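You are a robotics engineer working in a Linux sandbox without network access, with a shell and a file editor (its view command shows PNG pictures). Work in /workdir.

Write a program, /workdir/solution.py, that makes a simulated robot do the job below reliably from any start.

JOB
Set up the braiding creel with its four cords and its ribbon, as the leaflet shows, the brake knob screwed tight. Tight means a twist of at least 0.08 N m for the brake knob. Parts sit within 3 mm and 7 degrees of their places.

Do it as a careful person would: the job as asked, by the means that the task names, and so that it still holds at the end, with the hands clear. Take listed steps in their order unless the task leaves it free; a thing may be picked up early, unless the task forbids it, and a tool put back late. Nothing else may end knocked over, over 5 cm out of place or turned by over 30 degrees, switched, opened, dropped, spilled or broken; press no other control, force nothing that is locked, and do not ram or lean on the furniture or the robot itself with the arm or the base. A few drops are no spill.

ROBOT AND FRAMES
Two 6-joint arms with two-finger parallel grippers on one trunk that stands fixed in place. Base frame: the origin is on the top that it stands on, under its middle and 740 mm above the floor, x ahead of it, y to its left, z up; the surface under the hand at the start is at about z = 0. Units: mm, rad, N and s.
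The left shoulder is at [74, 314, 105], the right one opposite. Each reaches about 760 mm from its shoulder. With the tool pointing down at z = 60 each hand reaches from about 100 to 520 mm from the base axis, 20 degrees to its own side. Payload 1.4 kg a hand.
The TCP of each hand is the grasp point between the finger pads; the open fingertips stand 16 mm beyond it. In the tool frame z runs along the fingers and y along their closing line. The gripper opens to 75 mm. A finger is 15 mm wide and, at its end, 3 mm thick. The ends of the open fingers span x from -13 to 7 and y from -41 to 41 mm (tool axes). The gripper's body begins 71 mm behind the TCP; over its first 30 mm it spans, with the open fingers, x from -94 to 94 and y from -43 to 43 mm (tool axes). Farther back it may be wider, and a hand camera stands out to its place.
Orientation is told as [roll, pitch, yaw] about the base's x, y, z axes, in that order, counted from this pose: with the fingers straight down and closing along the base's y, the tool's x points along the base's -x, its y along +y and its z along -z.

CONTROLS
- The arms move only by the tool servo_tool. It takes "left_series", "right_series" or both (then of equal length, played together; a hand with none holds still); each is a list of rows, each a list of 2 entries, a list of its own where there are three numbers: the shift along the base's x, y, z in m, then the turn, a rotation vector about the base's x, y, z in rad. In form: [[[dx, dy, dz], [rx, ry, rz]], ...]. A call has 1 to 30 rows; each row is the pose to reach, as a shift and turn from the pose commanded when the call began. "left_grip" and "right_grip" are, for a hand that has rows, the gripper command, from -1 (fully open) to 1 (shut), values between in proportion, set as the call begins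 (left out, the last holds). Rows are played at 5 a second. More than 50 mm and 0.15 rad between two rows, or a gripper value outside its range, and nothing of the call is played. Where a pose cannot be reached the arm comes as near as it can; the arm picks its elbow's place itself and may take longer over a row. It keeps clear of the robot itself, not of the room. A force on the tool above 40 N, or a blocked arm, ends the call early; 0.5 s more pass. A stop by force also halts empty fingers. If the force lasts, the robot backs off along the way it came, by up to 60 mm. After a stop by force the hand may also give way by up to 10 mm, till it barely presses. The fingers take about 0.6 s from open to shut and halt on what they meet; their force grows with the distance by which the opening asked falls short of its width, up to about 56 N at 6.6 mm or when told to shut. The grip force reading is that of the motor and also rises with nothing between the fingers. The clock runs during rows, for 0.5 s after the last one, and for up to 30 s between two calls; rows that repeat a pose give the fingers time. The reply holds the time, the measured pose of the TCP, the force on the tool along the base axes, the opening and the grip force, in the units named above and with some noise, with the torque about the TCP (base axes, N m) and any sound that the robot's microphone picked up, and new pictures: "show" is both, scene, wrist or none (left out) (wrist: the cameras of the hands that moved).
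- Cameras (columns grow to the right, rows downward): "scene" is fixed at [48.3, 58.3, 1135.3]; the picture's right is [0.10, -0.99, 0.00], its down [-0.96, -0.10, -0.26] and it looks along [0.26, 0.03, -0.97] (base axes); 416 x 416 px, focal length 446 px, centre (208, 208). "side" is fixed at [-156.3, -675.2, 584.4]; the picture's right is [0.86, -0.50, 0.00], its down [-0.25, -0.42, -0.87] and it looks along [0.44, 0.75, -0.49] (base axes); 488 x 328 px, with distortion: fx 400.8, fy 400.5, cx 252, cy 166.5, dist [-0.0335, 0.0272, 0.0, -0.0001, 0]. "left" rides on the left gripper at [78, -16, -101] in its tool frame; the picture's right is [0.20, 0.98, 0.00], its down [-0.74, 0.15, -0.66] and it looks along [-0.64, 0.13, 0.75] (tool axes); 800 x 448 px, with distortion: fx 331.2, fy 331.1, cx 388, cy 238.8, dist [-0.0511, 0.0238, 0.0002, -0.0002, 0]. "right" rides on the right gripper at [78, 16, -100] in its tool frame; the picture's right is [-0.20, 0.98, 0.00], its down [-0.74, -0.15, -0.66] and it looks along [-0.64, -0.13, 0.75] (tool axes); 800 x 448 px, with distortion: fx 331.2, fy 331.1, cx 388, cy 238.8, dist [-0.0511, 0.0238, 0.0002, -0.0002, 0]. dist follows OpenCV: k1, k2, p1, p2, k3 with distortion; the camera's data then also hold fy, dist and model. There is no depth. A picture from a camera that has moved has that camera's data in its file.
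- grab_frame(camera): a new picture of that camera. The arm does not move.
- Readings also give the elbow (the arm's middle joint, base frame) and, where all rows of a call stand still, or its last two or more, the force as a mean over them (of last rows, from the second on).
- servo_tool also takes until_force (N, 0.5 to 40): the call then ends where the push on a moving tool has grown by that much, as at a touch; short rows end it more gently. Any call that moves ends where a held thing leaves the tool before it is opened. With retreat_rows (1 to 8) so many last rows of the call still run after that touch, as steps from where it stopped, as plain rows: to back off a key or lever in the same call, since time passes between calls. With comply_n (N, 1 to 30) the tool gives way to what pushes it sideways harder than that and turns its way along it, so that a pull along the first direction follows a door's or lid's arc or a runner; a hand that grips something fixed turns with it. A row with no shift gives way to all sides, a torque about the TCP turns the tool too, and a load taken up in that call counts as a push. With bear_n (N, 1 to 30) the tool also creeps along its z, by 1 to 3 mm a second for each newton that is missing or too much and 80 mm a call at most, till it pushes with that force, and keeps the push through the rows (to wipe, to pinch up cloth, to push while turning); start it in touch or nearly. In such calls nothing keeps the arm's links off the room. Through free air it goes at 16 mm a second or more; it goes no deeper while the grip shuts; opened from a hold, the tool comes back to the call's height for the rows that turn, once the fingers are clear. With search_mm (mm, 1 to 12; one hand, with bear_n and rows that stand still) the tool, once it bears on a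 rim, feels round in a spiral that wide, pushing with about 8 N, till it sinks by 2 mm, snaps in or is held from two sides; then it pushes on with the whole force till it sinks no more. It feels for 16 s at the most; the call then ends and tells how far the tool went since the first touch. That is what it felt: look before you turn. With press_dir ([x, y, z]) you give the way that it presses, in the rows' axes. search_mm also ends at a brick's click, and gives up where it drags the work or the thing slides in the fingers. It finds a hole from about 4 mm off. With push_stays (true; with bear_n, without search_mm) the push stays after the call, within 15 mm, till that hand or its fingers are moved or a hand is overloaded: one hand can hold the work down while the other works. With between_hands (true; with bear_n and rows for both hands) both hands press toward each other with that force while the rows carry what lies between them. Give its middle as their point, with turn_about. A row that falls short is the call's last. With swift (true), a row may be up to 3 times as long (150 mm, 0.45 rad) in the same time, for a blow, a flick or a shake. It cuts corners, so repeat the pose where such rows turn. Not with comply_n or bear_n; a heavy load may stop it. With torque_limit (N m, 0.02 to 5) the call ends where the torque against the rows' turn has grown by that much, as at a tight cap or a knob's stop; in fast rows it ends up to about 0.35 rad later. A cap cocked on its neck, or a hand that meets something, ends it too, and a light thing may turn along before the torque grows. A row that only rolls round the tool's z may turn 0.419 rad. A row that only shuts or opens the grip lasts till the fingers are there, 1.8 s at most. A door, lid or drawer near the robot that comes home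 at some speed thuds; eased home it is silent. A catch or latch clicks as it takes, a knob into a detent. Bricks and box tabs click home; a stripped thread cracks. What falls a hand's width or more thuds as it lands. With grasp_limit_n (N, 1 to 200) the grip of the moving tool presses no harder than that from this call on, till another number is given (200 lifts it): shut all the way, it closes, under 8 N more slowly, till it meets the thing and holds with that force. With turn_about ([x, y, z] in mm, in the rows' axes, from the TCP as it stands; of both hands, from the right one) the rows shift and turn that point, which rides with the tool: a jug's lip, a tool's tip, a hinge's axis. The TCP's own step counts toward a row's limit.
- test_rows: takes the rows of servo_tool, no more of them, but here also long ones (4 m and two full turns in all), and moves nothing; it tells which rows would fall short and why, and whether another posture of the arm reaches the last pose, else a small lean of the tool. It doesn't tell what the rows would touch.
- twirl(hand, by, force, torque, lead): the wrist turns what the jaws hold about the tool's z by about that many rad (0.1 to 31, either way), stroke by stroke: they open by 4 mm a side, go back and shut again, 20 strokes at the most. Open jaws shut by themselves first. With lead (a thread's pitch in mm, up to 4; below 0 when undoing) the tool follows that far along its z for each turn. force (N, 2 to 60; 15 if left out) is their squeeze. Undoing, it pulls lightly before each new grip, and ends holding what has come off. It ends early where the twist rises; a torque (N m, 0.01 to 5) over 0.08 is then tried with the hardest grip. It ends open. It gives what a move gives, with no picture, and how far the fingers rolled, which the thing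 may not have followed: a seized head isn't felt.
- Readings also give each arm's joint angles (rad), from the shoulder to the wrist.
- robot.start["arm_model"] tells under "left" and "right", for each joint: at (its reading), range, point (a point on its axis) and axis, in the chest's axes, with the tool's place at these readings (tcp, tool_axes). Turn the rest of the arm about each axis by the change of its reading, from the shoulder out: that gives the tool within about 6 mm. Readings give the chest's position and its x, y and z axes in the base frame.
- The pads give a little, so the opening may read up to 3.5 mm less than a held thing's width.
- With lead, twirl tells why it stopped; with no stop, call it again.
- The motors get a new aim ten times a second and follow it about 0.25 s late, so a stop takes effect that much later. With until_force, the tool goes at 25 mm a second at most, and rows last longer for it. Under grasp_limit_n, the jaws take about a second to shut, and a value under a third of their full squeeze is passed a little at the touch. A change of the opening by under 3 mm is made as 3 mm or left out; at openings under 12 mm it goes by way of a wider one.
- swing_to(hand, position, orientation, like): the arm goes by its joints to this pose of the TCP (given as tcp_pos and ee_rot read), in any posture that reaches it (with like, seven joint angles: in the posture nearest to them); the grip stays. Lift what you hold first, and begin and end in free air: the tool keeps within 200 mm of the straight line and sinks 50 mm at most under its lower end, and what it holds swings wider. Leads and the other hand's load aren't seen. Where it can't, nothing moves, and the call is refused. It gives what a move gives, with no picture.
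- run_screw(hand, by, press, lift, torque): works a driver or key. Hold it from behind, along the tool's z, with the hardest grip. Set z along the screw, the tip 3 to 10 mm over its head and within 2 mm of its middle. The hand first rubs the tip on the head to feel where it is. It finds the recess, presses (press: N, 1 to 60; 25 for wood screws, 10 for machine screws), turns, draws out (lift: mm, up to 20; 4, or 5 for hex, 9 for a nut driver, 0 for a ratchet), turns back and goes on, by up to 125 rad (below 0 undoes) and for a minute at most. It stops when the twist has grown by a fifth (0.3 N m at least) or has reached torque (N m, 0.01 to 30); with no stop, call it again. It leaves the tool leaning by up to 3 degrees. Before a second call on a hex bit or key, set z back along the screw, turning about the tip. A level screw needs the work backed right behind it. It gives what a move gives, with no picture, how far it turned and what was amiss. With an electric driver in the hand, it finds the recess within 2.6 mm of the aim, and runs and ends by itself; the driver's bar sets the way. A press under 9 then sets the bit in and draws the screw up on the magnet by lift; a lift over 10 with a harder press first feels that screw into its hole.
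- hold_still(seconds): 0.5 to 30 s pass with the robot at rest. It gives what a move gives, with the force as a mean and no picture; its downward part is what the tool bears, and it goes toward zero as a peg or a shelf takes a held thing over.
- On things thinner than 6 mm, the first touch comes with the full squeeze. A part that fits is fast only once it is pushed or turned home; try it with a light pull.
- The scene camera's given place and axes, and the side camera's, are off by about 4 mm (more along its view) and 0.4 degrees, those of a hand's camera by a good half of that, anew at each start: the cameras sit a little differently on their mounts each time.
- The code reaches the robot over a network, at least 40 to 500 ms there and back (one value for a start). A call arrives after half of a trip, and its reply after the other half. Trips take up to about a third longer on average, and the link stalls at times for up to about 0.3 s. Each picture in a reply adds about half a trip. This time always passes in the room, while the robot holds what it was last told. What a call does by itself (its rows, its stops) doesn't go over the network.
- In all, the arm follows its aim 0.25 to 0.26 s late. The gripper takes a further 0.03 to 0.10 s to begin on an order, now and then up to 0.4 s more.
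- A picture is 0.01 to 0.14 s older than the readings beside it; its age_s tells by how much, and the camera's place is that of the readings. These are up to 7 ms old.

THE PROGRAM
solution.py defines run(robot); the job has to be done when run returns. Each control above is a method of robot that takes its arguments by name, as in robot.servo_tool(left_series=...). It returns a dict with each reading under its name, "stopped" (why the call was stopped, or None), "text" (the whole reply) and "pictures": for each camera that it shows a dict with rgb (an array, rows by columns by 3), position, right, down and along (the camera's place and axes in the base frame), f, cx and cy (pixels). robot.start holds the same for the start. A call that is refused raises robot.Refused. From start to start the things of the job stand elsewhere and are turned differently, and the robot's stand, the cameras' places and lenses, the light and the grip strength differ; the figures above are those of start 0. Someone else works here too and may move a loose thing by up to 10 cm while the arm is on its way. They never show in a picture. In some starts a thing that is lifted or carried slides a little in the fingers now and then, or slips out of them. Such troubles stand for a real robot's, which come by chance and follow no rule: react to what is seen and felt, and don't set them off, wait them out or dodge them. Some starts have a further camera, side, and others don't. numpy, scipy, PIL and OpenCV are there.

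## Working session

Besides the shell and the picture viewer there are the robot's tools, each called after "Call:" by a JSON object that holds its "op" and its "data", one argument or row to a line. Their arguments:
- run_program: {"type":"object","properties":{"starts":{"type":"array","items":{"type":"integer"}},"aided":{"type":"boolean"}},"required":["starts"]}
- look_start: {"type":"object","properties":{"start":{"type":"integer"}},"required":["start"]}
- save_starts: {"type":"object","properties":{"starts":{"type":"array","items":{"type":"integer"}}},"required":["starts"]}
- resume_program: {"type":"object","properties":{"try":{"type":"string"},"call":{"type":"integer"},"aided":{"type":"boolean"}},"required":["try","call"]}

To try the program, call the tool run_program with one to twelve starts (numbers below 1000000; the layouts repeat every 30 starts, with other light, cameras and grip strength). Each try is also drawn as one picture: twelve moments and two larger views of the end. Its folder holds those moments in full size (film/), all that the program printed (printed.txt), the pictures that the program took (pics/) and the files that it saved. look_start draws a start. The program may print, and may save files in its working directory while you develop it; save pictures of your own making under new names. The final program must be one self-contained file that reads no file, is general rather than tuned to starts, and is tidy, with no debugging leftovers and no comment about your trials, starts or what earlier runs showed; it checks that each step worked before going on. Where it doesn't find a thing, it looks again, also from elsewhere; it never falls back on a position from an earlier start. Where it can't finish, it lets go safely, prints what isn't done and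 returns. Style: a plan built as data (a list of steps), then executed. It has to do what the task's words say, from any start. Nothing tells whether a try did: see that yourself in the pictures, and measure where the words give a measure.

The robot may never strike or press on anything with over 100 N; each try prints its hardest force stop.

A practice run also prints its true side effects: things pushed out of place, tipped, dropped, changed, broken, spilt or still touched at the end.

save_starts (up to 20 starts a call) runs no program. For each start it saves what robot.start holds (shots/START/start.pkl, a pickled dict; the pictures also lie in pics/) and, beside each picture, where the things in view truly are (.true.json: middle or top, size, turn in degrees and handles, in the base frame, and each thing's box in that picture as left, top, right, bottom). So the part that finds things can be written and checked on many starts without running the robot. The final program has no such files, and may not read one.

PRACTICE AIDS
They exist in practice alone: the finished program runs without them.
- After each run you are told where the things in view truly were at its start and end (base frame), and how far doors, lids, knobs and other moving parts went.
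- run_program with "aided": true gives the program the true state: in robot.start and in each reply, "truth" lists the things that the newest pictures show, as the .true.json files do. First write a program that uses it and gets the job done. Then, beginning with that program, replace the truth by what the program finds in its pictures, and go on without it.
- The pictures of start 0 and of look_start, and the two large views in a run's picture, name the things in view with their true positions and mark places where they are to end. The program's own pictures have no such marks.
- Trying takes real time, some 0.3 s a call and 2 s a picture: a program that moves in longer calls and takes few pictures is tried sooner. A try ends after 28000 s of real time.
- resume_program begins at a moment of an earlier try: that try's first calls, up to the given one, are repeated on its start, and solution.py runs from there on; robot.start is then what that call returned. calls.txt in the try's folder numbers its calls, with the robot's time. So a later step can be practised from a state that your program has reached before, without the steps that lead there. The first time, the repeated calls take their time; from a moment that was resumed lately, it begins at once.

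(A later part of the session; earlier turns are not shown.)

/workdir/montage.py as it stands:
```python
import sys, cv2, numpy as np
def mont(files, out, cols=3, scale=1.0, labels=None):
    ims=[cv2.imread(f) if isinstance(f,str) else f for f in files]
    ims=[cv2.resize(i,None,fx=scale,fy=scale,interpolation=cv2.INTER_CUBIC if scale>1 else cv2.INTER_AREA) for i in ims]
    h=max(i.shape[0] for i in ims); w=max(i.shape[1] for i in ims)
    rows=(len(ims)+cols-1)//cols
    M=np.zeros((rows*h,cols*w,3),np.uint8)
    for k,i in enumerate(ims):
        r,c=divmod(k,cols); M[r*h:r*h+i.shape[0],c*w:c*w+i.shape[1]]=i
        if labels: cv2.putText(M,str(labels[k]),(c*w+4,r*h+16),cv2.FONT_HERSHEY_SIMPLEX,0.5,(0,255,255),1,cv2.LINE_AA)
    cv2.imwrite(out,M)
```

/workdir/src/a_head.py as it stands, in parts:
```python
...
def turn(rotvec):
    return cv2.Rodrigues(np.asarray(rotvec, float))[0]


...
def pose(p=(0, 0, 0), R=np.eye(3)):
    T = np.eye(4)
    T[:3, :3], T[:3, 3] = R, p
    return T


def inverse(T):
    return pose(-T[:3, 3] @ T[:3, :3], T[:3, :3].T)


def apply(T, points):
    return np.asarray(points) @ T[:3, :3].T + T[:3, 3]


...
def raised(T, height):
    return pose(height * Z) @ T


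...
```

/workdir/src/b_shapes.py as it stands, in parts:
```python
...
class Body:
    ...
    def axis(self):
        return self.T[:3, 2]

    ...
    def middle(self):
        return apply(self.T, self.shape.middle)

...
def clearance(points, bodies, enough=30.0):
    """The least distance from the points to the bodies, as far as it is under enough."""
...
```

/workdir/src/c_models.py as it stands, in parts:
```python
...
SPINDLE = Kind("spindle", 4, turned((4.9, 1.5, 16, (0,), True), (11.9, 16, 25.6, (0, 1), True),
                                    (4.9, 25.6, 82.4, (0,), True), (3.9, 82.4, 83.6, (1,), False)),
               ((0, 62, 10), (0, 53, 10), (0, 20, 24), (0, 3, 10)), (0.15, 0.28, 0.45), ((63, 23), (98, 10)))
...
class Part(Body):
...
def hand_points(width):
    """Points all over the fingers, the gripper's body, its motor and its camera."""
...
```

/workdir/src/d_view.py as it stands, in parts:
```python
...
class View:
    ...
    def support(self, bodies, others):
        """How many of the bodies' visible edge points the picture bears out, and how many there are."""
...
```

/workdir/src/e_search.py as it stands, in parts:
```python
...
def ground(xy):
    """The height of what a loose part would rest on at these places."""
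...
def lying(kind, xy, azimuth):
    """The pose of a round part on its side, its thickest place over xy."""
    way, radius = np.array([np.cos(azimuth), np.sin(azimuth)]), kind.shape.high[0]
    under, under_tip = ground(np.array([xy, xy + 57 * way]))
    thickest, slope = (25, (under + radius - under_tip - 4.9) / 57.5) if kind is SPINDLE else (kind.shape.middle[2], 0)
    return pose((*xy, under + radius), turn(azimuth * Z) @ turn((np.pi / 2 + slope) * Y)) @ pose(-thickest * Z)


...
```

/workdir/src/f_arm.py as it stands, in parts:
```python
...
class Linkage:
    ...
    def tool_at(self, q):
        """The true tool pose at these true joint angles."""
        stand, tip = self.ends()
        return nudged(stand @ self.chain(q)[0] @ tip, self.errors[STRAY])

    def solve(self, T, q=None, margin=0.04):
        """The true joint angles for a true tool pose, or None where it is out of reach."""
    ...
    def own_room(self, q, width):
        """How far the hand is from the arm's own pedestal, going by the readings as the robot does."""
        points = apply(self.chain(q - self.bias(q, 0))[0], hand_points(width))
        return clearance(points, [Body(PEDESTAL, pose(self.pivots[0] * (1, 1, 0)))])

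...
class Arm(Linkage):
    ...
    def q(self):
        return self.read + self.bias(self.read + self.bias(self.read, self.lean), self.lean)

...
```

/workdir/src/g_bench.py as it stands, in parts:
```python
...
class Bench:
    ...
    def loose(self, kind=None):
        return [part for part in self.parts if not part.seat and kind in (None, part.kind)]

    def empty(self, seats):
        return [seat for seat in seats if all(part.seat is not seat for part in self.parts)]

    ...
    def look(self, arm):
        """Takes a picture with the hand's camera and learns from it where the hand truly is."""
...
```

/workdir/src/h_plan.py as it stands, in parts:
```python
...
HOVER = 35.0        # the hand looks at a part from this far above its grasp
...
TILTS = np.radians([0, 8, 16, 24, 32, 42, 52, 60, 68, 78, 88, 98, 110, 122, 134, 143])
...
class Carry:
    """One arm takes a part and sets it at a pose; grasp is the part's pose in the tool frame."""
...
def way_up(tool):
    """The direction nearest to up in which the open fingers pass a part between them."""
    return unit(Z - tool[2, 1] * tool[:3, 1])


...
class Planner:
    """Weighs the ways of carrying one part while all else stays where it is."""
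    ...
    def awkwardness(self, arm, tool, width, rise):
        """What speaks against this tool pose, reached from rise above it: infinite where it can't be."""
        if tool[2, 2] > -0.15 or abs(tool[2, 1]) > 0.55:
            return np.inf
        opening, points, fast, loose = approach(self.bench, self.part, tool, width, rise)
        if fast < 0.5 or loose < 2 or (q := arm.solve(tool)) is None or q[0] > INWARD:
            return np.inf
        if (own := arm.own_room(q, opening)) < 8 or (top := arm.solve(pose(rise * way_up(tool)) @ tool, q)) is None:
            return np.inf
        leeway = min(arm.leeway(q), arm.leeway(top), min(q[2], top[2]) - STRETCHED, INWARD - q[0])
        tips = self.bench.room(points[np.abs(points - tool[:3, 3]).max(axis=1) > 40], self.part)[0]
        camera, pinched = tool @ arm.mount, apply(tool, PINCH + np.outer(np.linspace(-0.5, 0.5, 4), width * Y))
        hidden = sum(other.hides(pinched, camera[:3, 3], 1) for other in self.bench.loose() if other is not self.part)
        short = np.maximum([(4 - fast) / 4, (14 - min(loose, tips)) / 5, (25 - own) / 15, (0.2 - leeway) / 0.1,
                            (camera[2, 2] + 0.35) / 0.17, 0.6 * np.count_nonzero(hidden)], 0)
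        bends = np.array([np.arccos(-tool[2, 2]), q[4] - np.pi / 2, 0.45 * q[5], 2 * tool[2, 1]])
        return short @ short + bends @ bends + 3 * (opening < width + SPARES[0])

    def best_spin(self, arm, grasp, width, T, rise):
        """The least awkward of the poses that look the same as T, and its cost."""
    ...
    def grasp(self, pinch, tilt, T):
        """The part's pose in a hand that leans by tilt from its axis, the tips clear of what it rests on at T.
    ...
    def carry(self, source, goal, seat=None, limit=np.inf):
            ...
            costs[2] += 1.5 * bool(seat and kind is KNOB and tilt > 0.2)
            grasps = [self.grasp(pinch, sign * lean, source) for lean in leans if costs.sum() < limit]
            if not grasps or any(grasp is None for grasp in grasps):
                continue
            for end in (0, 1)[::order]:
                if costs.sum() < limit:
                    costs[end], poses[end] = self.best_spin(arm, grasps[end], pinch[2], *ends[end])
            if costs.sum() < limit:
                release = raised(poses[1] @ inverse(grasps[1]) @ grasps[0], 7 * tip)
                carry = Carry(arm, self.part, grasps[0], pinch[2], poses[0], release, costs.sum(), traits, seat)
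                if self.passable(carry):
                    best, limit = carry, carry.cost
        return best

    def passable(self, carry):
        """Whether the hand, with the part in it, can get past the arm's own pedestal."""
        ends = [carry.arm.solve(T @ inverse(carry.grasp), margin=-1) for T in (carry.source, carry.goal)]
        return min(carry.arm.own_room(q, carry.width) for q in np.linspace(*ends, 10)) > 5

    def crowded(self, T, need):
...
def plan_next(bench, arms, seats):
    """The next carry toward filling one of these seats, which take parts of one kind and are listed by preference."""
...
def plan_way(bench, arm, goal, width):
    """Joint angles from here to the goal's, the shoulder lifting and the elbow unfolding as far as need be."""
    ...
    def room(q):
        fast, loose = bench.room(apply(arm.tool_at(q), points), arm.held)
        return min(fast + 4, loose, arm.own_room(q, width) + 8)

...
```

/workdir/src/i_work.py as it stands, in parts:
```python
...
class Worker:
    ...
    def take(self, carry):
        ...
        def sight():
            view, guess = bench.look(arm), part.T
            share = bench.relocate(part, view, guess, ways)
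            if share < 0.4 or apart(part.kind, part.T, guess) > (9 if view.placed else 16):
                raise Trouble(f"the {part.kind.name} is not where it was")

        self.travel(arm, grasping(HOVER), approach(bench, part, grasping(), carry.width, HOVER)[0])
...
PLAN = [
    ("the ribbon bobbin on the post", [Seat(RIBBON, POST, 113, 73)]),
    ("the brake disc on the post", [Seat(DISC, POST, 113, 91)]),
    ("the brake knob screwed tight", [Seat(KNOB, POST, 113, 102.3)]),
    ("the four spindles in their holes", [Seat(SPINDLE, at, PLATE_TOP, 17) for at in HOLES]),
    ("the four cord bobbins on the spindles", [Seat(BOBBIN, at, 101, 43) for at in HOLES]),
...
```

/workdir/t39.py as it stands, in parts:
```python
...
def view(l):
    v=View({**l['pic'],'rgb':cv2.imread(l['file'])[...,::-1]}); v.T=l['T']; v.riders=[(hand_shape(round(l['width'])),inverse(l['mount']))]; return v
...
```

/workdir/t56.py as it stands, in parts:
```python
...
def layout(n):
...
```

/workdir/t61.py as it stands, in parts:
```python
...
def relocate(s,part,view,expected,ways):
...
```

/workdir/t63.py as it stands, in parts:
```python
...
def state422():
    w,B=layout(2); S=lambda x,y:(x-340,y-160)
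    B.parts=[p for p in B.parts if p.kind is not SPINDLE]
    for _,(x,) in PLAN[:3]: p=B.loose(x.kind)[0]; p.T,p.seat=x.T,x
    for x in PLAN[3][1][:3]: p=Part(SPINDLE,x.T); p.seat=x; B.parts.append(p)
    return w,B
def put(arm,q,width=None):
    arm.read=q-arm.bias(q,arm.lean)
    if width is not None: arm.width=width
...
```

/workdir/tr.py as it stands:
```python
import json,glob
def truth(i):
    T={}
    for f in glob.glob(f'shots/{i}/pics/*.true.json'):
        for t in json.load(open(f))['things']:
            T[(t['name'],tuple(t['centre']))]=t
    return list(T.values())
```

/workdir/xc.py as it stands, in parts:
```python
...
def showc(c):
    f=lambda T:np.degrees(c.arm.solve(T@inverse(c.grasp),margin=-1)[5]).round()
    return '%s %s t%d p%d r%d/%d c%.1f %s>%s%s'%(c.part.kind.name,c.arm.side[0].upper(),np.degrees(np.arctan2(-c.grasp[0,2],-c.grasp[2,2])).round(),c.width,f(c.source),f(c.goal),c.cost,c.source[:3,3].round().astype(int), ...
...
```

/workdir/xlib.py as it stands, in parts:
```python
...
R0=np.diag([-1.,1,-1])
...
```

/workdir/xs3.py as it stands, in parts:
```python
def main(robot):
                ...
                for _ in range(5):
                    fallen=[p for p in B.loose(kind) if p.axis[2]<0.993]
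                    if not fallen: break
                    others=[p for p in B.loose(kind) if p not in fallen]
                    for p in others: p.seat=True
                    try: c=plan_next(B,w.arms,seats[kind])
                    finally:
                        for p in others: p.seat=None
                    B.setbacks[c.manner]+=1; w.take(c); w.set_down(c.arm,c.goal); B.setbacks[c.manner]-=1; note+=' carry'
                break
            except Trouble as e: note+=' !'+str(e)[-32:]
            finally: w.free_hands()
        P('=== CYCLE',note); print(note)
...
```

```bash
cd /workdir && cat > t66.py <<'EOF'
from t63 import *
import dev,t35,t56
def feasible(w,B,p,pinches,rolls):
    def spins_(kind,T): return [T @ pose(R=turn((np.arctan2(T[2, 1], T[2, 0]) + a) * Z)) for a in np.radians(rolls)]
    dev.spins=spins_
    pl=Planner(B,w.arms,p); slant=np.arccos(p.axis[2]); best=(np.inf,None)
    for tilt,pinch,sign,arm in product(sorted(TILTS,key=lambda t:abs(t-slant)),pinches,(1,-1),w.arms):
        if (tilt-slant)**2>1.7: continue
        g=pl.grasp(pinch,sign*tilt,p.T)
        if g is None: continue
        c,T=pl.best_spin(arm,g,pinch[2],p.T,HOVER)
        if c<best[0]: best=(c,(arm.side[0],int(np.degrees(tilt))*sign,pinch[1]))
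        if best[0]<6: break
    return best
if __name__=='__main__':
  W={}
  for seed in range(int(sys.argv[1]),int(sys.argv[2])):
    rng=np.random.default_rng(seed); n=int(rng.integers(30))
    if n not in W: w,B=layout(n); W[n]=(w,B,list(B.parts))
    w,B,P=W[n]; B.parts=[]
    for _,ss in PLAN[:3]: p=Part(ss[0].kind,ss[0].T); p.seat=ss[0]; B.parts.append(p)
    sp=[]
    for x in PLAN[3][1][:3]: p=Part(SPINDLE,x.T); p.seat=x; sp.append(p)
    B.parts+=sp
    for _ in range(2000):
        xy=np.array([rng.uniform(-150,170),rng.uniform(-40,125)]); az=rng.uniform(0,6.3); T=lying(SPINDLE,xy,az)
        pts=apply(T,SPINDLE.shape.creases[:,:3]); g=ground(pts[:,:2])
        if clearance(pts,B.bodies)>-0.6 and pts[:,2].min()>-1 and g.min()==g.max(): break
    p=Part(SPINDLE,T); B.parts.append(p); R0=(0,180,20,-20,160,200); R1=R0+(10,-10,170,190,30,-30,150,210); P0=SPINDLE.pinches; P1=P0+((0,73,10),(0,42,10))
    f=lambda b:'%.1f%s'%(b[0],b[1] or '')
    b=feasible(w,B,p,P0,R0); s='%d L%d %s az%d: %s'%(seed,n,p.middle.round().astype(int),np.degrees(az),f(b))
    if b[0]>12:
        s+=' ## rolls '+f(feasible(w,B,p,P0,R1))+' pinches '+f(feasible(w,B,p,P1,R0))+' both '+f(feasible(w,B,p,P1,R1))
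        B.parts=[q for q in B.parts if q not in sp]; s+=' nospindles '+f(feasible(w,B,p,P0,R0))
    print(s,flush=True)
EOF
export OMP_NUM_THREADS=1 OPENBLAS_NUM_THREADS=1
(timeout 400 python t66.py 0 100 > v/m1.txt 2>&1 & timeout 400 python t66.py 100 200 > v/m2.txt 2>&1; wait); cat v/m1.txt v/m2.txt | wc -l; cat v/m1.txt v/m2.txt | grep -E "##|Error|line" | sed "s/[' ]\+/ /g" | cut -c1-200
```

```text
200
6 L13 [-53 33 43] az135: inf ## rolls inf pinches inf both inf nospindles 0.8( l , -78, 62)
9 L12 [ 23 -29 43] az2: inf ## rolls inf pinches inf both inf nospindles 5.9( l , 88, 62)
15 L27 [84 93 19] az200: inf ## rolls inf pinches inf both inf nospindles inf
19 L17 [39 32 43] az344: inf ## rolls 9.5( l , 98, 53) pinches inf both 9.5( l , 98, 53) nospindles 0.3( l , 98, 62)
25 L15 [ 39 -35 43] az334: inf ## rolls inf pinches inf both inf nospindles inf
43 L15 [38 34 43] az341: inf ## rolls 7.4( l , 110, 3) pinches inf both 7.4( l , 110, 3) nospindles 5.5( l , 110, 62)
52 L28 [51 46 43] az2: inf ## rolls inf pinches inf both inf nospindles 1.9( l , 98, 53)
74 L5 [48 47 43] az1: inf ## rolls inf pinches 8.5( l , 98, 42) both 7.0( l , 110, 42) nospindles 2.5( l , 98, 62)
91 L22 [44 48 43] az360: inf ## rolls inf pinches inf both inf nospindles 0.6( l , 98, 62)
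93 L28 [ 8 43 43] az156: inf ## rolls 3.6( r , -98, 3) pinches inf both 3.6( r , -98, 3) nospindles 8.4( l , -88, 3)
99 L28 [48 42 43] az350: inf ## rolls 7.7( l , 110, 3) pinches 3.8( l , 98, 42) both 3.8( l , 98, 42) nospindles 2.0( l , 98, 53)
100 L23 [58 12 43] az15: inf ## rolls inf pinches inf both inf nospindles 0.9( l , 98, 62)
160 L1 [28 5 43] az232: inf ## rolls inf pinches inf both inf nospindles 0.2( l , -98, 3)
165 L17 [ 8 -30 43] az250: inf ## rolls inf pinches 7.7( l , 98, 42) both 7.3( l , 98, 42) nospindles inf
168 L11 [57 27 43] az33: inf ## rolls inf pinches inf both inf nospindles 1.4( l , 98, 62)
192 L24 [-7 34 43] az192: inf ## rolls 5.6( l , -98, 3) pinches inf both 5.6( l , -98, 3) nospindles 3.2( l , -98, 3)
```

```bash
cd /workdir && cat > t67.py <<'EOF'
from t63 import *
w,B=state422(); a=np.radians(130)
p=Part(SPINDLE,lying(SPINDLE,np.array([-23,96])-17*np.array([np.cos(a),np.sin(a)]),a)); B.parts.append(p)
Planner.passable=lambda s,c:True
for k in range(4):
    c=plan_next(B,w.arms,B.empty(PLAN[3][1])); print(showc(c))
    arm=c.arm; tool=c.source@inverse(c.grasp); q0=arm.solve(pose(24*way_up(tool))@tool); put(arm,q0,9); arm.held,arm.grasp=p,c.grasp
    q1=arm.solve(raised(c.goal,20)@inverse(c.grasp),margin=.02); t=time.time()
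    path=plan_way(B,arm,q1,9); pts=np.vstack([hand_points(9),apply(arm.grasp,p.shape.creases[::6,:3])])
    r=np.array([(*arm.tool_at(q)[:3,3],*B.room(apply(arm.tool_at(q),pts),p),arm.own_room(q,9),100*q[1],100*q[2]) for q in path]).round().astype(int)
    print('%.1fs'%(time.time()-t),len(path),r[:,3:6].min(axis=0))
    if k==0: print(r[::2])
    arm.held=None; B.setbacks.update(c.traits)
EOF
python t67.py
```

```text
spL t-68 p10 r-51/42 c14.5>[-125  235] az-11
0.5s 44 [17 21 30]
[[ -25  118   66   17   28   30  -28  232]
 [   4  121   99   28   30   30  -28  222]
 [  29  123  135   30   30   30  -28  211]
 [  50  125  174   30   30   30  -28  201]
 [  41  151  162   30   30   30  -25  201]
 [  29  174  152   30   30   30  -22  201]
 [  17  196  145   30   30   30  -20  201]
 [   3  215  140   30   30   30  -17  201]
 [ -10  232  136   30   30   30  -15  201]
 [ -24  248  135   30   30   30  -12  201]
 [ -37  264  135   30   30   30   -9  201]
 [ -51  280  137   30   30   30   -7  201]
 [ -64  295  141   30   30   30   -4  201]
 [ -79  312  145   30   30   30   -2  201]
 [ -95  329  150   30   30   30    1  201]
 [-112  346  156   30   30   30    4  201]
 [-132  364  162   30   30   30    6  201]
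 [-155  382  168   30   30   30    9  201]
 [-152  354  145   30   30   30    9  214]
 [-147  323  126   30   30   30    9  228]
 [-143  290  111   30   22   30    9  241]
 [-138  256  101   24   29   30    9  254]]
spL t-68 p10 r-51/42 c14.5>[-125  235] az-11
0.5s 44 [17 21 30]
spL t-60 p10 r-52/37 c15.8>[-125  115] az-126Traceback (most recent call last):
  File "/workdir/t67.py", line 9, in <module>
    path=plan_way(B,arm,q1,9); pts=np.vstack([hand_points(9),apply(arm.grasp,p.shape.creases[::6,:3])])
  File "/workdir/src/h_plan.py", line 263, in plan_way
    raise Trouble(f"the {arm.side} arm has no clear way")
dev.Trouble: the left arm has no clear way
```

```bash
cd /workdir && python - <<'EOF'
p='src/h_plan.py'; s=open(p).read()
def rep(old,new):
    global s
    assert s.count(old)==1,(s.count(old),old); s=s.replace(old,new)
rep('''                release = raised(poses[1] @ inverse(grasps[1]) @ grasps[0], 7 * tip)
                carry = Carry(arm, self.part, grasps[0], pinch[2], poses[0], release, costs.sum(), traits, seat)
                if self.passable(carry):
                    best, limit = carry, carry.cost
        return best

    def passable(self, carry):
        """Whether the hand, with the part in it, can get past the arm's own pedestal."""
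        ends = [carry.arm.solve(T @ inverse(carry.grasp), margin=-1) for T in (carry.source, carry.goal)]
        return min(carry.arm.own_room(q, carry.width) for q in np.linspace(*ends, 10)) > 5
''','''                way = np.linspace(*[arm.solve(T @ inverse(grasp)) for T, grasp in zip(poses, grasps)], 10)
                costs[2] += 4 * any(arm.own_room(q, pinch[2]) < 5 for q in way)
            if costs.sum() < limit:
                limit, release = costs.sum(), raised(poses[1] @ inverse(grasps[1]) @ grasps[0], 7 * tip)
                best = Carry(arm, self.part, grasps[0], pinch[2], poses[0], release, limit, traits, seat)
        return best
''')
open(p,'w').write(s)
EOF
sed -i '/Planner.passable/d' t67.py; python t67.py | grep -v "^ \[\|^\[\["; sed -i 's/c.manner\]+=1/c.traits[0]]+=1/; s/c.manner\]-=1/c.traits[0]]-=1/' xs3.py; ./build.sh dev xc.py
```

```text
spL t-60 p10 r-52/-71 c16.4>[  -5 -115] az-36
0.4s 32 [17 25 30]
spL t-60 p10 r-52/-71 c16.4>[  -5 -115] az-36
0.4s 32 [17 25 30]
spL t-78 p10 r-47/-7 c14.3>[ -53 -181] az119
0.1s 22 [16 21 30]
spL t-78 p10 r-47/-7 c14.3>[ -53 -181] az119
0.1s 22 [16 21 30]
1945 solution.py
```

Call:
{"op": "run_program", "data": {
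  "starts": [420,422,424,426,427,428],
  "aided": true
}}

```text
start 420: the program ran to its end; ended at 1006 s after 486 calls; force stops 0; side effects: none; picture: runs/048_start420/film.png
truly, at the start (base frame, mm): creel base middle [390.0, 160.0, 61.0], turned 0.0 degrees; creel spindle middle [448.0, 512.0, 51.0], turned -178.0 degrees; cord bobbin middle [518.0, 498.0, 34.0], turned 35.0 degrees; creel spindle middle [513.0, 261.0, 51.0], turned 5.0 degrees; cord bobbin middle [319.0, 451.0, 34.0], turned 63.0 degrees; creel spindle middle [531.0, 390.0, 51.0], turned 6.0 degrees; cord bobbin middle [252.0, 353.0, 34.0], turned -113.0 degrees; creel spindle middle [500.0, 300.0, 52.0], turned -90.0 degrees; cord bobbin middle [352.0, 329.0, 34.0], turned -115.0 degrees; ribbon bobbin middle [377.0, -237.0, 18.0], turned 137.0 degrees; brake disc middle [343.0, -316.0, 15.0], turned -96.0 degrees; guide comb middle [460.0, -175.0, 36.0], turned -90.0 degrees; brake knob middle [526.0, -189.0, 20.0], turned 92.0 degrees; napkin middle [325.0, 663.0, 19.0], its own corners [[330.0, 776.0, 1.0], [367.0, 684.0, 1.0], [285.0, 569.0, 1.0], [240.0, 722.0, 1.0]], 33% lying open; blue work board middle [390.0, 100.0, 13.0], turned -90.0 degrees
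truly, at the end (base frame, mm): creel base middle [389.0, 161.0, 61.0], turned 0.0 degrees; creel spindle middle [455.0, 200.0, 59.0], turned 139.0 degrees; cord bobbin middle [455.0, 199.0, 68.0], turned -10.0 degrees; creel spindle middle [323.0, 200.0, 59.0], turned -12.0 degrees; cord bobbin middle [502.0, 149.0, 68.0], turned -17.0 degrees; creel spindle middle [277.0, 148.0, 59.0], turned -30.0 degrees; cord bobbin middle [323.0, 201.0, 68.0], turned -152.0 degrees; creel spindle middle [501.0, 149.0, 59.0], turned -104.0 degrees; cord bobbin middle [277.0, 148.0, 68.0], turned -173.0 degrees; ribbon bobbin middle [389.0, 176.0, 82.0], turned -148.0 degrees; brake disc middle [389.0, 175.0, 97.0], turned 3.0 degrees; guide comb middle [388.0, 107.0, 60.0], turned -180.0 degrees; brake knob middle [389.0, 176.0, 113.0], turned 151.0 degrees; napkin middle [325.0, 663.0, 19.0], its own corners [[330.0, 776.0, 1.0], [367.0, 684.0, 1.0], [285.0, 569.0, 1.0], [240.0, 722.0, 1.0]], 33% lying open
The creel is set up.

start 422: the program ran to its end; ended at 970 s after 453 calls; force stops 0; side effects: none; picture: runs/048_start422/film.png
truly, at the start (base frame, mm): creel base middle [340.0, 160.0, 61.0], turned 0.0 degrees; creel spindle middle [380.0, 360.0, 52.0], turned -90.0 degrees; cord bobbin middle [486.0, 447.0, 34.0], turned 88.0 degrees; creel spindle middle [427.0, 267.0, 51.0], turned 160.0 degrees; cord bobbin middle [262.0, 453.0, 34.0], turned 43.0 degrees; creel spindle middle [482.0, 358.0, 51.0], turned -170.0 degrees; cord bobbin middle [300.0, 385.0, 34.0], turned -90.0 degrees; creel spindle middle [384.0, 261.0, 51.0], turned -16.0 degrees; cord bobbin middle [267.0, 321.0, 34.0], turned -100.0 degrees; ribbon bobbin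 middle [252.0, -155.0, 18.0], turned 77.0 degrees; brake disc middle [456.0, -263.0, 15.0], turned 85.0 degrees; guide comb middle [410.0, -175.0, 36.0], turned -90.0 degrees; brake knob middle [359.0, -135.0, 20.0], turned -34.0 degrees; napkin middle [275.0, 663.0, 19.0], its own corners [[280.0, 776.0, 1.0], [317.0, 684.0, 1.0], [235.0, 569.0, 1.0], [190.0, 722.0, 1.0]], 33% lying open; blue work board middle [340.0, 100.0, 13.0], turned -90.0 degrees; leaflet middle [622.0, 87.0, 133.0], turned -91.0 degrees
truly, at the end (base frame, mm): creel base middle [340.0, 160.0, 61.0], turned 0.0 degrees; creel spindle middle [406.0, 201.0, 59.0], turned -120.0 degrees; cord bobbin middle [452.0, 148.0, 68.0], turned 59.0 degrees; creel spindle middle [452.0, 148.0, 59.0], turned 151.0 degrees; cord bobbin middle [228.0, 149.0, 68.0], turned -46.0 degrees; creel spindle middle [273.0, 200.0, 59.0], turned 147.0 degrees; cord bobbin middle [406.0, 201.0, 68.0], turned -119.0 degrees; creel spindle middle [227.0, 149.0, 59.0], turned -60.0 degrees; cord bobbin middle [273.0, 201.0, 68.0], turned -140.0 degrees; ribbon bobbin middle [340.0, 176.0, 82.0], turned 94.0 degrees; brake disc middle [340.0, 175.0, 97.0], turned 139.0 degrees; guide comb middle [339.0, 108.0, 60.0], turned -180.0 degrees; brake knob middle [340.0, 175.0, 113.0], turned 50.0 degrees; napkin middle [275.0, 663.0, 19.0], its own corners [[280.0, 776.0, 1.0], [317.0, 684.0, 1.0], [235.0, 569.0, 1.0], [190.0, 722.0, 1.0]], 33% lying open; blue work board middle [340.0, 100.0, 13.0], turned -90.0 degrees
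The creel is set up.

start 424: the program ran to its end; ended at 1448 s after 552 calls; force stops 0; side effects: none; picture: runs/048_start424/film.png
truly, at the start (base frame, mm): creel base middle [390.0, 110.0, 61.0], turned 0.0 degrees; creel spindle middle [516.0, 337.0, 52.0], turned 79.0 degrees; cord bobbin middle [573.0, 356.0, 25.0], turned -70.0 degrees; creel spindle middle [419.0, 192.0, 32.0], turned -39.0 degrees; cord bobbin middle [302.0, 359.0, 34.0], turned 90.0 degrees; cord bobbin middle [278.0, 219.0, 34.0], turned -176.0 degrees; creel spindle middle [500.0, 250.0, 52.0], turned -90.0 degrees; cord bobbin middle [356.0, 270.0, 34.0], turned -172.0 degrees; ribbon bobbin middle [465.0, -334.0, 18.0], turned 97.0 degrees; brake disc middle [331.0, -328.0, 15.0], turned 76.0 degrees; guide comb middle [460.0, -225.0, 36.0], turned -90.0 degrees; brake knob middle [301.0, -185.0, 20.0], turned -61.0 degrees; blue work board middle [390.0, 50.0, 13.0], turned -90.0 degrees; napkin middle [325.0, 613.0, 19.0], its own corners [[330.0, 726.0, 1.0], [367.0, 634.0, 1.0], [285.0, 519.0, 1.0], [240.0, 672.0, 1.0]], 33% lying open; leaflet middle [671.0, 71.0, 133.0], turned -92.0 degrees; purple work board middle [550.0, 115.0, -182.0], turned -90.0 degrees
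truly, at the end (base frame, mm): creel base middle [390.0, 110.0, 61.0], turned 0.0 degrees; creel spindle middle [278.0, 99.0, 59.0], turned 106.0 degrees; cord bobbin middle [278.0, 99.0, 68.0], turned -116.0 degrees; cord bobbin middle [455.0, 150.0, 68.0], turned 63.0 degrees; creel spindle middle [502.0, 98.0, 59.0], turned 133.0 degrees; cord bobbin middle [324.0, 150.0, 68.0], turned -176.0 degrees; creel spindle middle [456.0, 150.0, 59.0], turned -105.0 degrees; cord bobbin middle [502.0, 97.0, 68.0], turned 149.0 degrees; ribbon bobbin middle [390.0, 125.0, 82.0], turned 96.0 degrees; brake disc middle [390.0, 124.0, 97.0], turned 139.0 degrees; guide comb middle [389.0, 57.0, 60.0], turned 180.0 degrees; brake knob middle [390.0, 125.0, 113.0], turned -21.0 degrees; napkin middle [325.0, 613.0, 19.0], its own corners [[330.0, 726.0, 1.0], [367.0, 634.0, 1.0], [285.0, 519.0, 1.0], [240.0, 672.0, 1.0]], 33% lying open
Looking again: the brake disc is not where it was
The creel is set up.

start 426: the program ran to its end; ended at 1032 s after 482 calls; force stops 0; side effects: none; picture: runs/048_start426/film.png
truly, at the start (base frame, mm): creel base middle [340.0, 110.0, 61.0], turned 0.0 degrees; creel spindle middle [435.0, 463.0, 51.0], turned -169.0 degrees; cord bobbin middle [522.0, 398.0, 25.0], turned -172.0 degrees; creel spindle middle [435.0, 209.0, 51.0], turned 85.0 degrees; cord bobbin middle [345.0, 435.0, 34.0], turned 177.0 degrees; creel spindle middle [457.0, 377.0, 51.0], turned -3.0 degrees; cord bobbin middle [254.0, 372.0, 34.0], turned -65.0 degrees; creel spindle middle [462.0, -41.0, 51.0], turned 180.0 degrees; cord bobbin middle [314.0, 260.0, 34.0], turned 78.0 degrees; ribbon bobbin middle [298.0, -253.0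, 18.0], turned 90.0 degrees; brake disc middle [313.0, -356.0, 15.0], turned -123.0 degrees; guide comb middle [410.0, -225.0, 36.0], turned -90.0 degrees; brake knob middle [478.0, -221.0, 20.0], turned 66.0 degrees; napkin middle [275.0, 613.0, 19.0], its own corners [[280.0, 726.0, 1.0], [317.0, 634.0, 1.0], [235.0, 519.0, 1.0], [190.0, 672.0, 1.0]], 33% lying open; blue work board middle [340.0, 50.0, 13.0], turned -90.0 degrees; leaflet middle [624.0, 29.0, 133.0], turned -92.0 degrees
truly, at the end (base frame, mm): creel base middle [340.0, 110.0, 61.0], turned 0.0 degrees; creel spindle middle [452.0, 99.0, 59.0], turned 139.0 degrees; cord bobbin middle [228.0, 99.0, 68.0], turned 134.0 degrees; creel spindle middle [273.0, 150.0, 59.0], turned 65.0 degrees; cord bobbin middle [452.0, 98.0, 68.0], turned 117.0 degrees; creel spindle middle [406.0, 150.0, 59.0], turned -47.0 degrees; cord bobbin middle [273.0, 150.0, 68.0], turned -98.0 degrees; creel spindle middle [228.0, 98.0, 59.0], turned -145.0 degrees; cord bobbin middle [407.0, 151.0, 68.0], turned 75.0 degrees; ribbon bobbin middle [341.0, 126.0, 82.0], turned 155.0 degrees; brake disc middle [341.0, 126.0, 97.0], turned -56.0 degrees; guide comb middle [339.0, 58.0, 60.0], turned -180.0 degrees; brake knob middle [340.0, 125.0, 113.0], turned 130.0 degrees; napkin middle [275.0, 613.0, 19.0], its own corners [[280.0, 726.0, 1.0], [317.0, 634.0, 1.0], [235.0, 519.0, 1.0], [190.0, 672.0, 1.0]], 33% lying open
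Looking again: the cord bobbin is not where it was
The creel is set up.

start 427: the program ran to its end; ended at 1519 s after 667 calls; force stops 0; side effects: none; picture: runs/048_start427/film.png
truly, at the start (base frame, mm): creel base middle [340.0, 160.0, 61.0], turned 0.0 degrees; creel spindle middle [446.0, 493.0, 51.0], turned 20.0 degrees; cord bobbin middle [524.0, 362.0, 25.0], turned -162.0 degrees; creel spindle middle [395.0, 265.0, 51.0], turned -173.0 degrees; cord bobbin middle [222.0, 370.0, 34.0], turned -15.0 degrees; creel spindle middle [391.0, 440.0, 19.0], turned -178.0 degrees; cord bobbin middle [262.0, 449.0, 34.0], turned 34.0 degrees; creel spindle middle [377.0, 49.0, 51.0], turned 151.0 degrees; cord bobbin middle [304.0, 325.0, 34.0], turned 151.0 degrees; ribbon bobbin middle [267.0, -317.0, 18.0], turned 0.0 degrees; brake disc middle [423.0, -272.0, 15.0], turned 161.0 degrees; guide comb middle [410.0, -175.0, 36.0], turned -90.0 degrees; brake knob middle [274.0, -229.0, 20.0], turned -73.0 degrees; blue work board middle [340.0, 100.0, 13.0], turned -90.0 degrees; leaflet middle [615.0, 100.0, 133.0], turned -90.0 degrees; purple work board middle [500.0, 165.0, -182.0], turned -90.0 degrees
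truly, at the end (base frame, mm): creel base middle [339.0, 160.0, 61.0], turned 0.0 degrees; creel spindle middle [273.0, 200.0, 59.0], turned -40.0 degrees; cord bobbin middle [273.0, 200.0, 68.0], turned -175.0 degrees; creel spindle middle [405.0, 200.0, 59.0], turned -176.0 degrees; cord bobbin middle [226.0, 149.0, 68.0], turned -34.0 degrees; cord bobbin middle [405.0, 200.0, 68.0], turned -22.0 degrees; creel spindle middle [451.0, 148.0, 59.0], turned 172.0 degrees; cord bobbin middle [451.0, 149.0, 68.0], turned 135.0 degrees; ribbon bobbin middle [339.0, 175.0, 82.0], turned 64.0 degrees; brake disc middle [340.0, 175.0, 97.0], turned -134.0 degrees; guide comb middle [339.0, 107.0, 60.0], turned -180.0 degrees; brake knob middle [339.0, 175.0, 113.0], turned 34.0 degrees; napkin middle [275.0, 663.0, 19.0], its own corners [[280.0, 776.0, 1.0], [317.0, 684.0, 1.0], [235.0, 569.0, 1.0], [190.0, 722.0, 1.0]], 33% lying open
Looking again: the left arm was stopped: stopped in row 5 (left hand): the held thing left the tool; the commanded pose is now the measured one
Looking again: the left arm was stopped: stopped in row 14 (left hand): the held thing left the tool; the commanded pose is now the measured one
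Looking again: a part has left its place
The creel is set up.

start 428: the program ran to its end; ended at 1173 s after 518 calls; force stops 0; side effects: none; picture: runs/048_start428/film.png
truly, at the start (base frame, mm): creel base middle [393.0, 98.0, 61.0], turned 0.0 degrees; creel spindle middle [533.0, 392.0, 51.0], turned 162.0 degrees; cord bobbin middle [493.0, 469.0, 34.0], turned -111.0 degrees; creel spindle middle [471.0, 199.0, 51.0], turned -87.0 degrees; cord bobbin middle [325.0, 412.0, 34.0], turned -139.0 degrees; creel spindle middle [466.0, 384.0, 51.0], turned 3.0 degrees; cord bobbin middle [261.0, 282.0, 34.0], turned -117.0 degrees; creel spindle middle [511.0, -40.0, 51.0], turned 169.0 degrees; cord bobbin middle [375.0, 258.0, 34.0], turned 27.0 degrees; ribbon bobbin middle [334.0, -286.0, 18.0], turned 85.0 degrees; brake disc middle [511.0, -337.0, 15.0], turned -144.0 degrees; guide comb middle [462.0, -238.0, 36.0], turned -90.0 degrees; brake knob middle [345.0, -401.0, 20.0], turned 87.0 degrees; napkin middle [325.0, 613.0, 19.0], its own corners [[330.0, 726.0, 1.0], [367.0, 634.0, 1.0], [284.0, 519.0, 1.0], [240.0, 672.0, 1.0]], 33% lying open; blue work board middle [392.0, 38.0, 13.0], turned -90.0 degrees; leaflet middle [672.0, 53.0, 133.0], turned -91.0 degrees
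truly, at the end (base frame, mm): creel base middle [392.0, 98.0, 61.0], turned 0.0 degrees; creel spindle middle [281.0, 86.0, 59.0], turned 98.0 degrees; cord bobbin middle [504.0, 86.0, 68.0], turned 175.0 degrees; creel spindle middle [504.0, 86.0, 59.0], turned -118.0 degrees; cord bobbin middle [282.0, 85.0, 68.0], turned 147.0 degrees; creel spindle middle [459.0, 138.0, 59.0], turned -30.0 degrees; cord bobbin middle [326.0, 139.0, 68.0], turned -143.0 degrees; creel spindle middle [327.0, 138.0, 59.0], turned -161.0 degrees; cord bobbin middle [459.0, 137.0, 68.0], turned 33.0 degrees; ribbon bobbin middle [393.0, 113.0, 82.0], turned 139.0 degrees; brake disc middle [393.0, 112.0, 97.0], turned -102.0 degrees; guide comb middle [392.0, 45.0, 60.0], turned 180.0 degrees; brake knob middle [393.0, 113.0, 113.0], turned 158.0 degrees; napkin middle [325.0, 613.0, 19.0], its own corners [[330.0, 726.0, 1.0], [367.0, 634.0, 1.0], [284.0, 519.0, 1.0], [240.0, 672.0, 1.0]], 33% lying open
Looking again: the brake knob is not where it was
The creel is set up.
```

```bash
cd /workdir; grep -E "^=====|seated" runs/048_start427/dev.txt | cut -c1-210 | tail -14; grep -A14 "has left its place" runs/048_start427/dev.txt | head -3; awk '/has left its place/{f=1} f&&/leads|found|survey/' runs/048_start427/dev.txt | cut -c1-200; grep -n grab_frame runs/047_start424/calls.txt
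```

```text
===== #476 cord bobbin L t24 p44 r-25/-6 c0.4 [185 202   0]>[-66  40  43] seat 1s
===== #503 cord bobbin L t88 p44 r-10/1 c7.0 [-86 214  32]>[-137 -139   31] 21s
===== #518 cord bobbin L t-52 p44 r2/54 c6.8 [-112 -181   32]>[-125  235    9] 6s
===== TROUBLE #528 the left arm was stopped: stopped in row 14 (left hand): the held thing left the tool; the commanded pose is now the measured one
===== TROUBLE #531 the cord bobbin has left the fingers
  seated bobbin 289/401 e knob 204/284 e disc 226/249 bobbin 405/682 bobbin 478/716 pindle 52/107 pindle 31/86 pindle 37/81 pindle 242/326 bobbin 482/640
===== survey #567 23s leaflet [179. -60.  -0.]
===== #567 cord bobbin L t-52 p44 r30/54 c6.3 [-91 342  31]>[-125  235    9] 3s
===== #582 cord bobbin L t8 p44 r27/-4 c0.1 [-123  232    9]>[-112  -12   43] seat 0s
===== #605 comb R t24 p8 r-79/58 c1.4 [  71 -334    9]>[  0 -52  33] seat 0s
  seated bobbin 162/269 e knob 195/237 e disc 91/196 bobbin 197/453 bobbin 225/296 pindle 21/32 pindle 17/41 pindle 16/30 pindle 5/14 bobbin 183/272 comb 355/633 bobbin 69/236
===== TROUBLE #638 a part has left its place
  seated bobbin 277/393 e knob 207/285 e disc 223/248 bobbin 366/633 bobbin 457/699 pindle 45/88 pindle 29/84 pindle 34/75 pindle 29/68 bobbin 470/619 comb 505/928 bobbin 320/514
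===== survey #667 5s leaflet [178. -60.  -0.]
===== TROUBLE #638 a part has left its place
 look l #642  [-0.9 -0.9  0.5 -2.8 -4.8 -1.4] 380/426 
 look l #644  [-0.8  0.6  0.9  1.3 -2.7  1.2] 349/380 
===== survey #667 5s leaflet [178. -60.  -0.]
33:33 80.5 s grab_frame
292:292 780.7 s grab_frame
363:363 985.4 s grab_frame
410:410 1147.0 s grab_frame
456:456 1302.9 s grab_frame
```

```bash
cd /workdir && ls runs/047_start424/pics | grep png | sort -n | awk -F_ '$1>250 && $1<480' | tr '\n' ' ' | sed 's/.png//g; s/_left/l/g; s/_right/r/g'
```

```text
257l 259l 263l 266l 272l 274l 277l 282l 285l 288l 294l 304l 306l 311l 313l 315l 318l 320l 322l 325r 327r 329r 331r 333r 335r 338_scene 340l 342l 345l 347l 349l 351l 353l 355l 362l 365l 368l 377l 379l 381l 387l 389l 391l 393l 395l 397l 400r 403r 405r 407r 409r 411r 413_scene 415l 417l 419l 422l 424l 426l 429l 431l 436l 438l 441l 443l 445l 447l 450r 452r 454r 456r 458r 460r 462_scene 464l 466l 468l 470l 472l 475l 477l 479l 
```

```bash
cd /workdir && ls runs/047_start424/pics | grep png | grep scene | sort -n | tr '\n' ' '; python - <<'EOF'
import cv2,glob,os
from montage import mont
F=sorted(glob.glob('runs/047_start424/pics/*.png'),key=lambda f:int(os.path.basename(f).split('_')[0]))
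I=[i for i,f in enumerate(F) if 'scene' in f][2:]
ims=[]
for i in I:
    for j in (i-14,i-13):
        im=cv2.imread(F[j])[::-1,::-1].copy(); cv2.putText(im,os.path.basename(F[j]),(4,16),0,.6,(0,255,255),1); ims.append(im)
mont(ims,'v/a.png',2)
EOF
```

```text
000_scene.png 045_scene.png 338_scene.png 413_scene.png 462_scene.png 510_scene.png 
```

View /workdir/v/a.png

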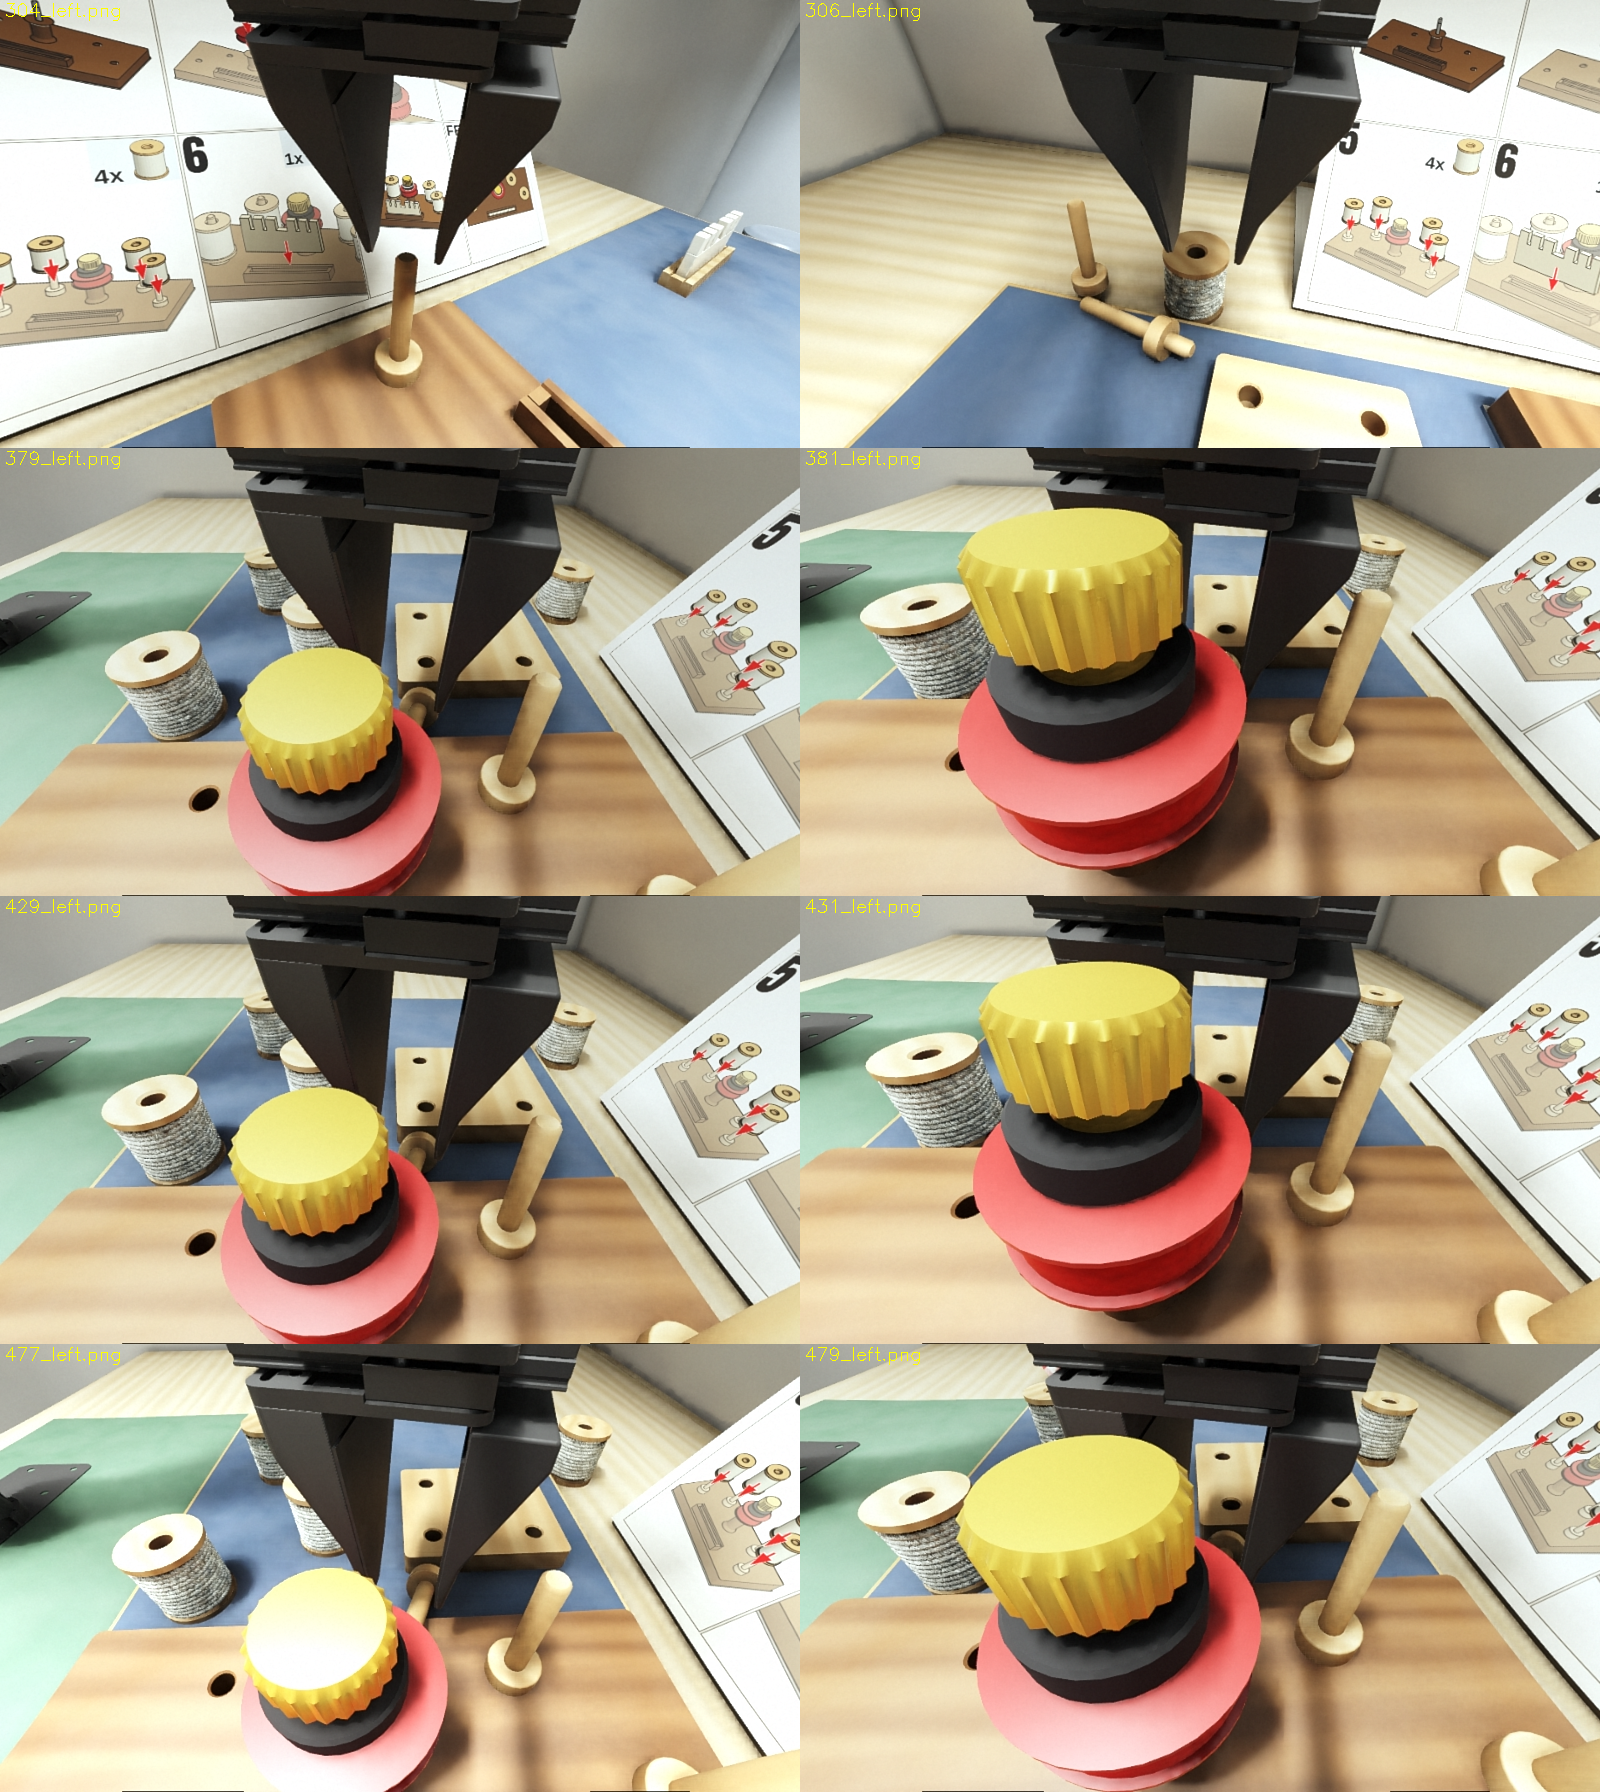

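```bash
cd /workdir && export OMP_NUM_THREADS=1 OPENBLAS_NUM_THREADS=1
(python t56.py 0 30 all > v/p_old.txt 2>&1 &) ; sleep 8
python - <<'EOF'
p='src/h_plan.py'; s=open(p).read()
def rep(old,new):
    global s
    assert s.count(old)==1,(s.count(old),old); s=s.replace(old,new)
rep("for other in self.bench.loose() if other is not self.part)","for other in self.bench.parts if other is not self.part)")
open(p,'w').write(s)
p='src/i_work.py'; s=open(p).read()
rep('''            view, guess = bench.look(arm), part.T
            share = bench.relocate(part, view, guess, ways)
''','''            view, guess = bench.look(arm), part.T
            if view.support([part], bench.bodies)[1] < 18:      # it is hidden from here: the grip will tell
                return
            share = bench.relocate(part, view, guess, ways)
''')
open(p,'w').write(s)
EOF
timeout 560 python t56.py 0 30 all > v/p_new.txt 2>&1; wc -l v/p_old.txt v/p_new.txt
```

```text
   15 v/p_old.txt
   14 v/p_new.txt
   29 total
```

```bash
cd /workdir && export OMP_NUM_THREADS=1 OPENBLAS_NUM_THREADS=1; python t56.py 14 30 all >> v/p_new.txt 2>&1; sleep 5; wc -l v/p_old.txt v/p_new.txt
```

```text
Still running in the background as job /tmp/bash_jobs.1000/949b1a1fde07 (pid 11146).
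```

```bash
cd /workdir && cat > t68.py <<'EOF'
import re
A,B=[open(f).read().strip().split('\n') for f in ('v/p_old.txt','v/p_new.txt')]
print(len(A),len(B))
for a,b in zip(A,B):
    x,y=[re.sub(r' carries.*','',l).split(' | ') for l in (a,b)]
    k=lambda s:re.sub(r' c\d+\.\d','',s)
    dx=[s for s in x if k(s) not in map(k,y)]; dy=[s for s in y if k(s) not in map(k,x)]
    print(a.split(':')[0],a.split('carries')[1],'/',b.split('carries')[1],'!!!' if '!!!' in a+b else '')
    if dx or dy: print('   -',' | '.join(dx)[:420]); print('   +',' | '.join(dy)[:420])
EOF
python t68.py
```

```text
30 30
0  15 20s /  15 21s 
1  15 17s /  15 17s 
2  14 13s /  14 13s 
3  16 65s /  16 64s 
4  15 59s /  15 59s 
5  15 18s /  15 18s 
6  14 13s /  14 13s 
7  15 74s /  15 75s 
8  14 18s /  14 17s 
9  15 16s /  15 16s 
10  12 13s /  12 13s 
11  14 16s /  14 16s 
12  14 14s /  14 13s 
13  17 91s /  17 95s 
14  17 65s /  17 67s 
15  16 83s /  16 88s 
16  15 19s /  15 20s 
17  14 17s /  14 18s 
18  14 16s /  14 15s 
19  14 23s /  14 23s 
20  16 68s /  16 69s 
21  14 29s /  14 28s 
   - spL t24 p10 r-3/20 c0.4 [136 365] 141/141 m49 165/165 m83
   + spL t24 p10 r-3/5 c0.4 [136 365] 141/141 m49 165/165 m83
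22  18 87s /  18 88s 
23  15 25s /  15 26s 
24  18 84s /  18 84s 
25  16 80s /  16 80s 
26  15 66s /  15 68s 
27  15 19s /  15 20s 
28  14 25s /  14 25s 
29  14 17s /  14 18s 
```

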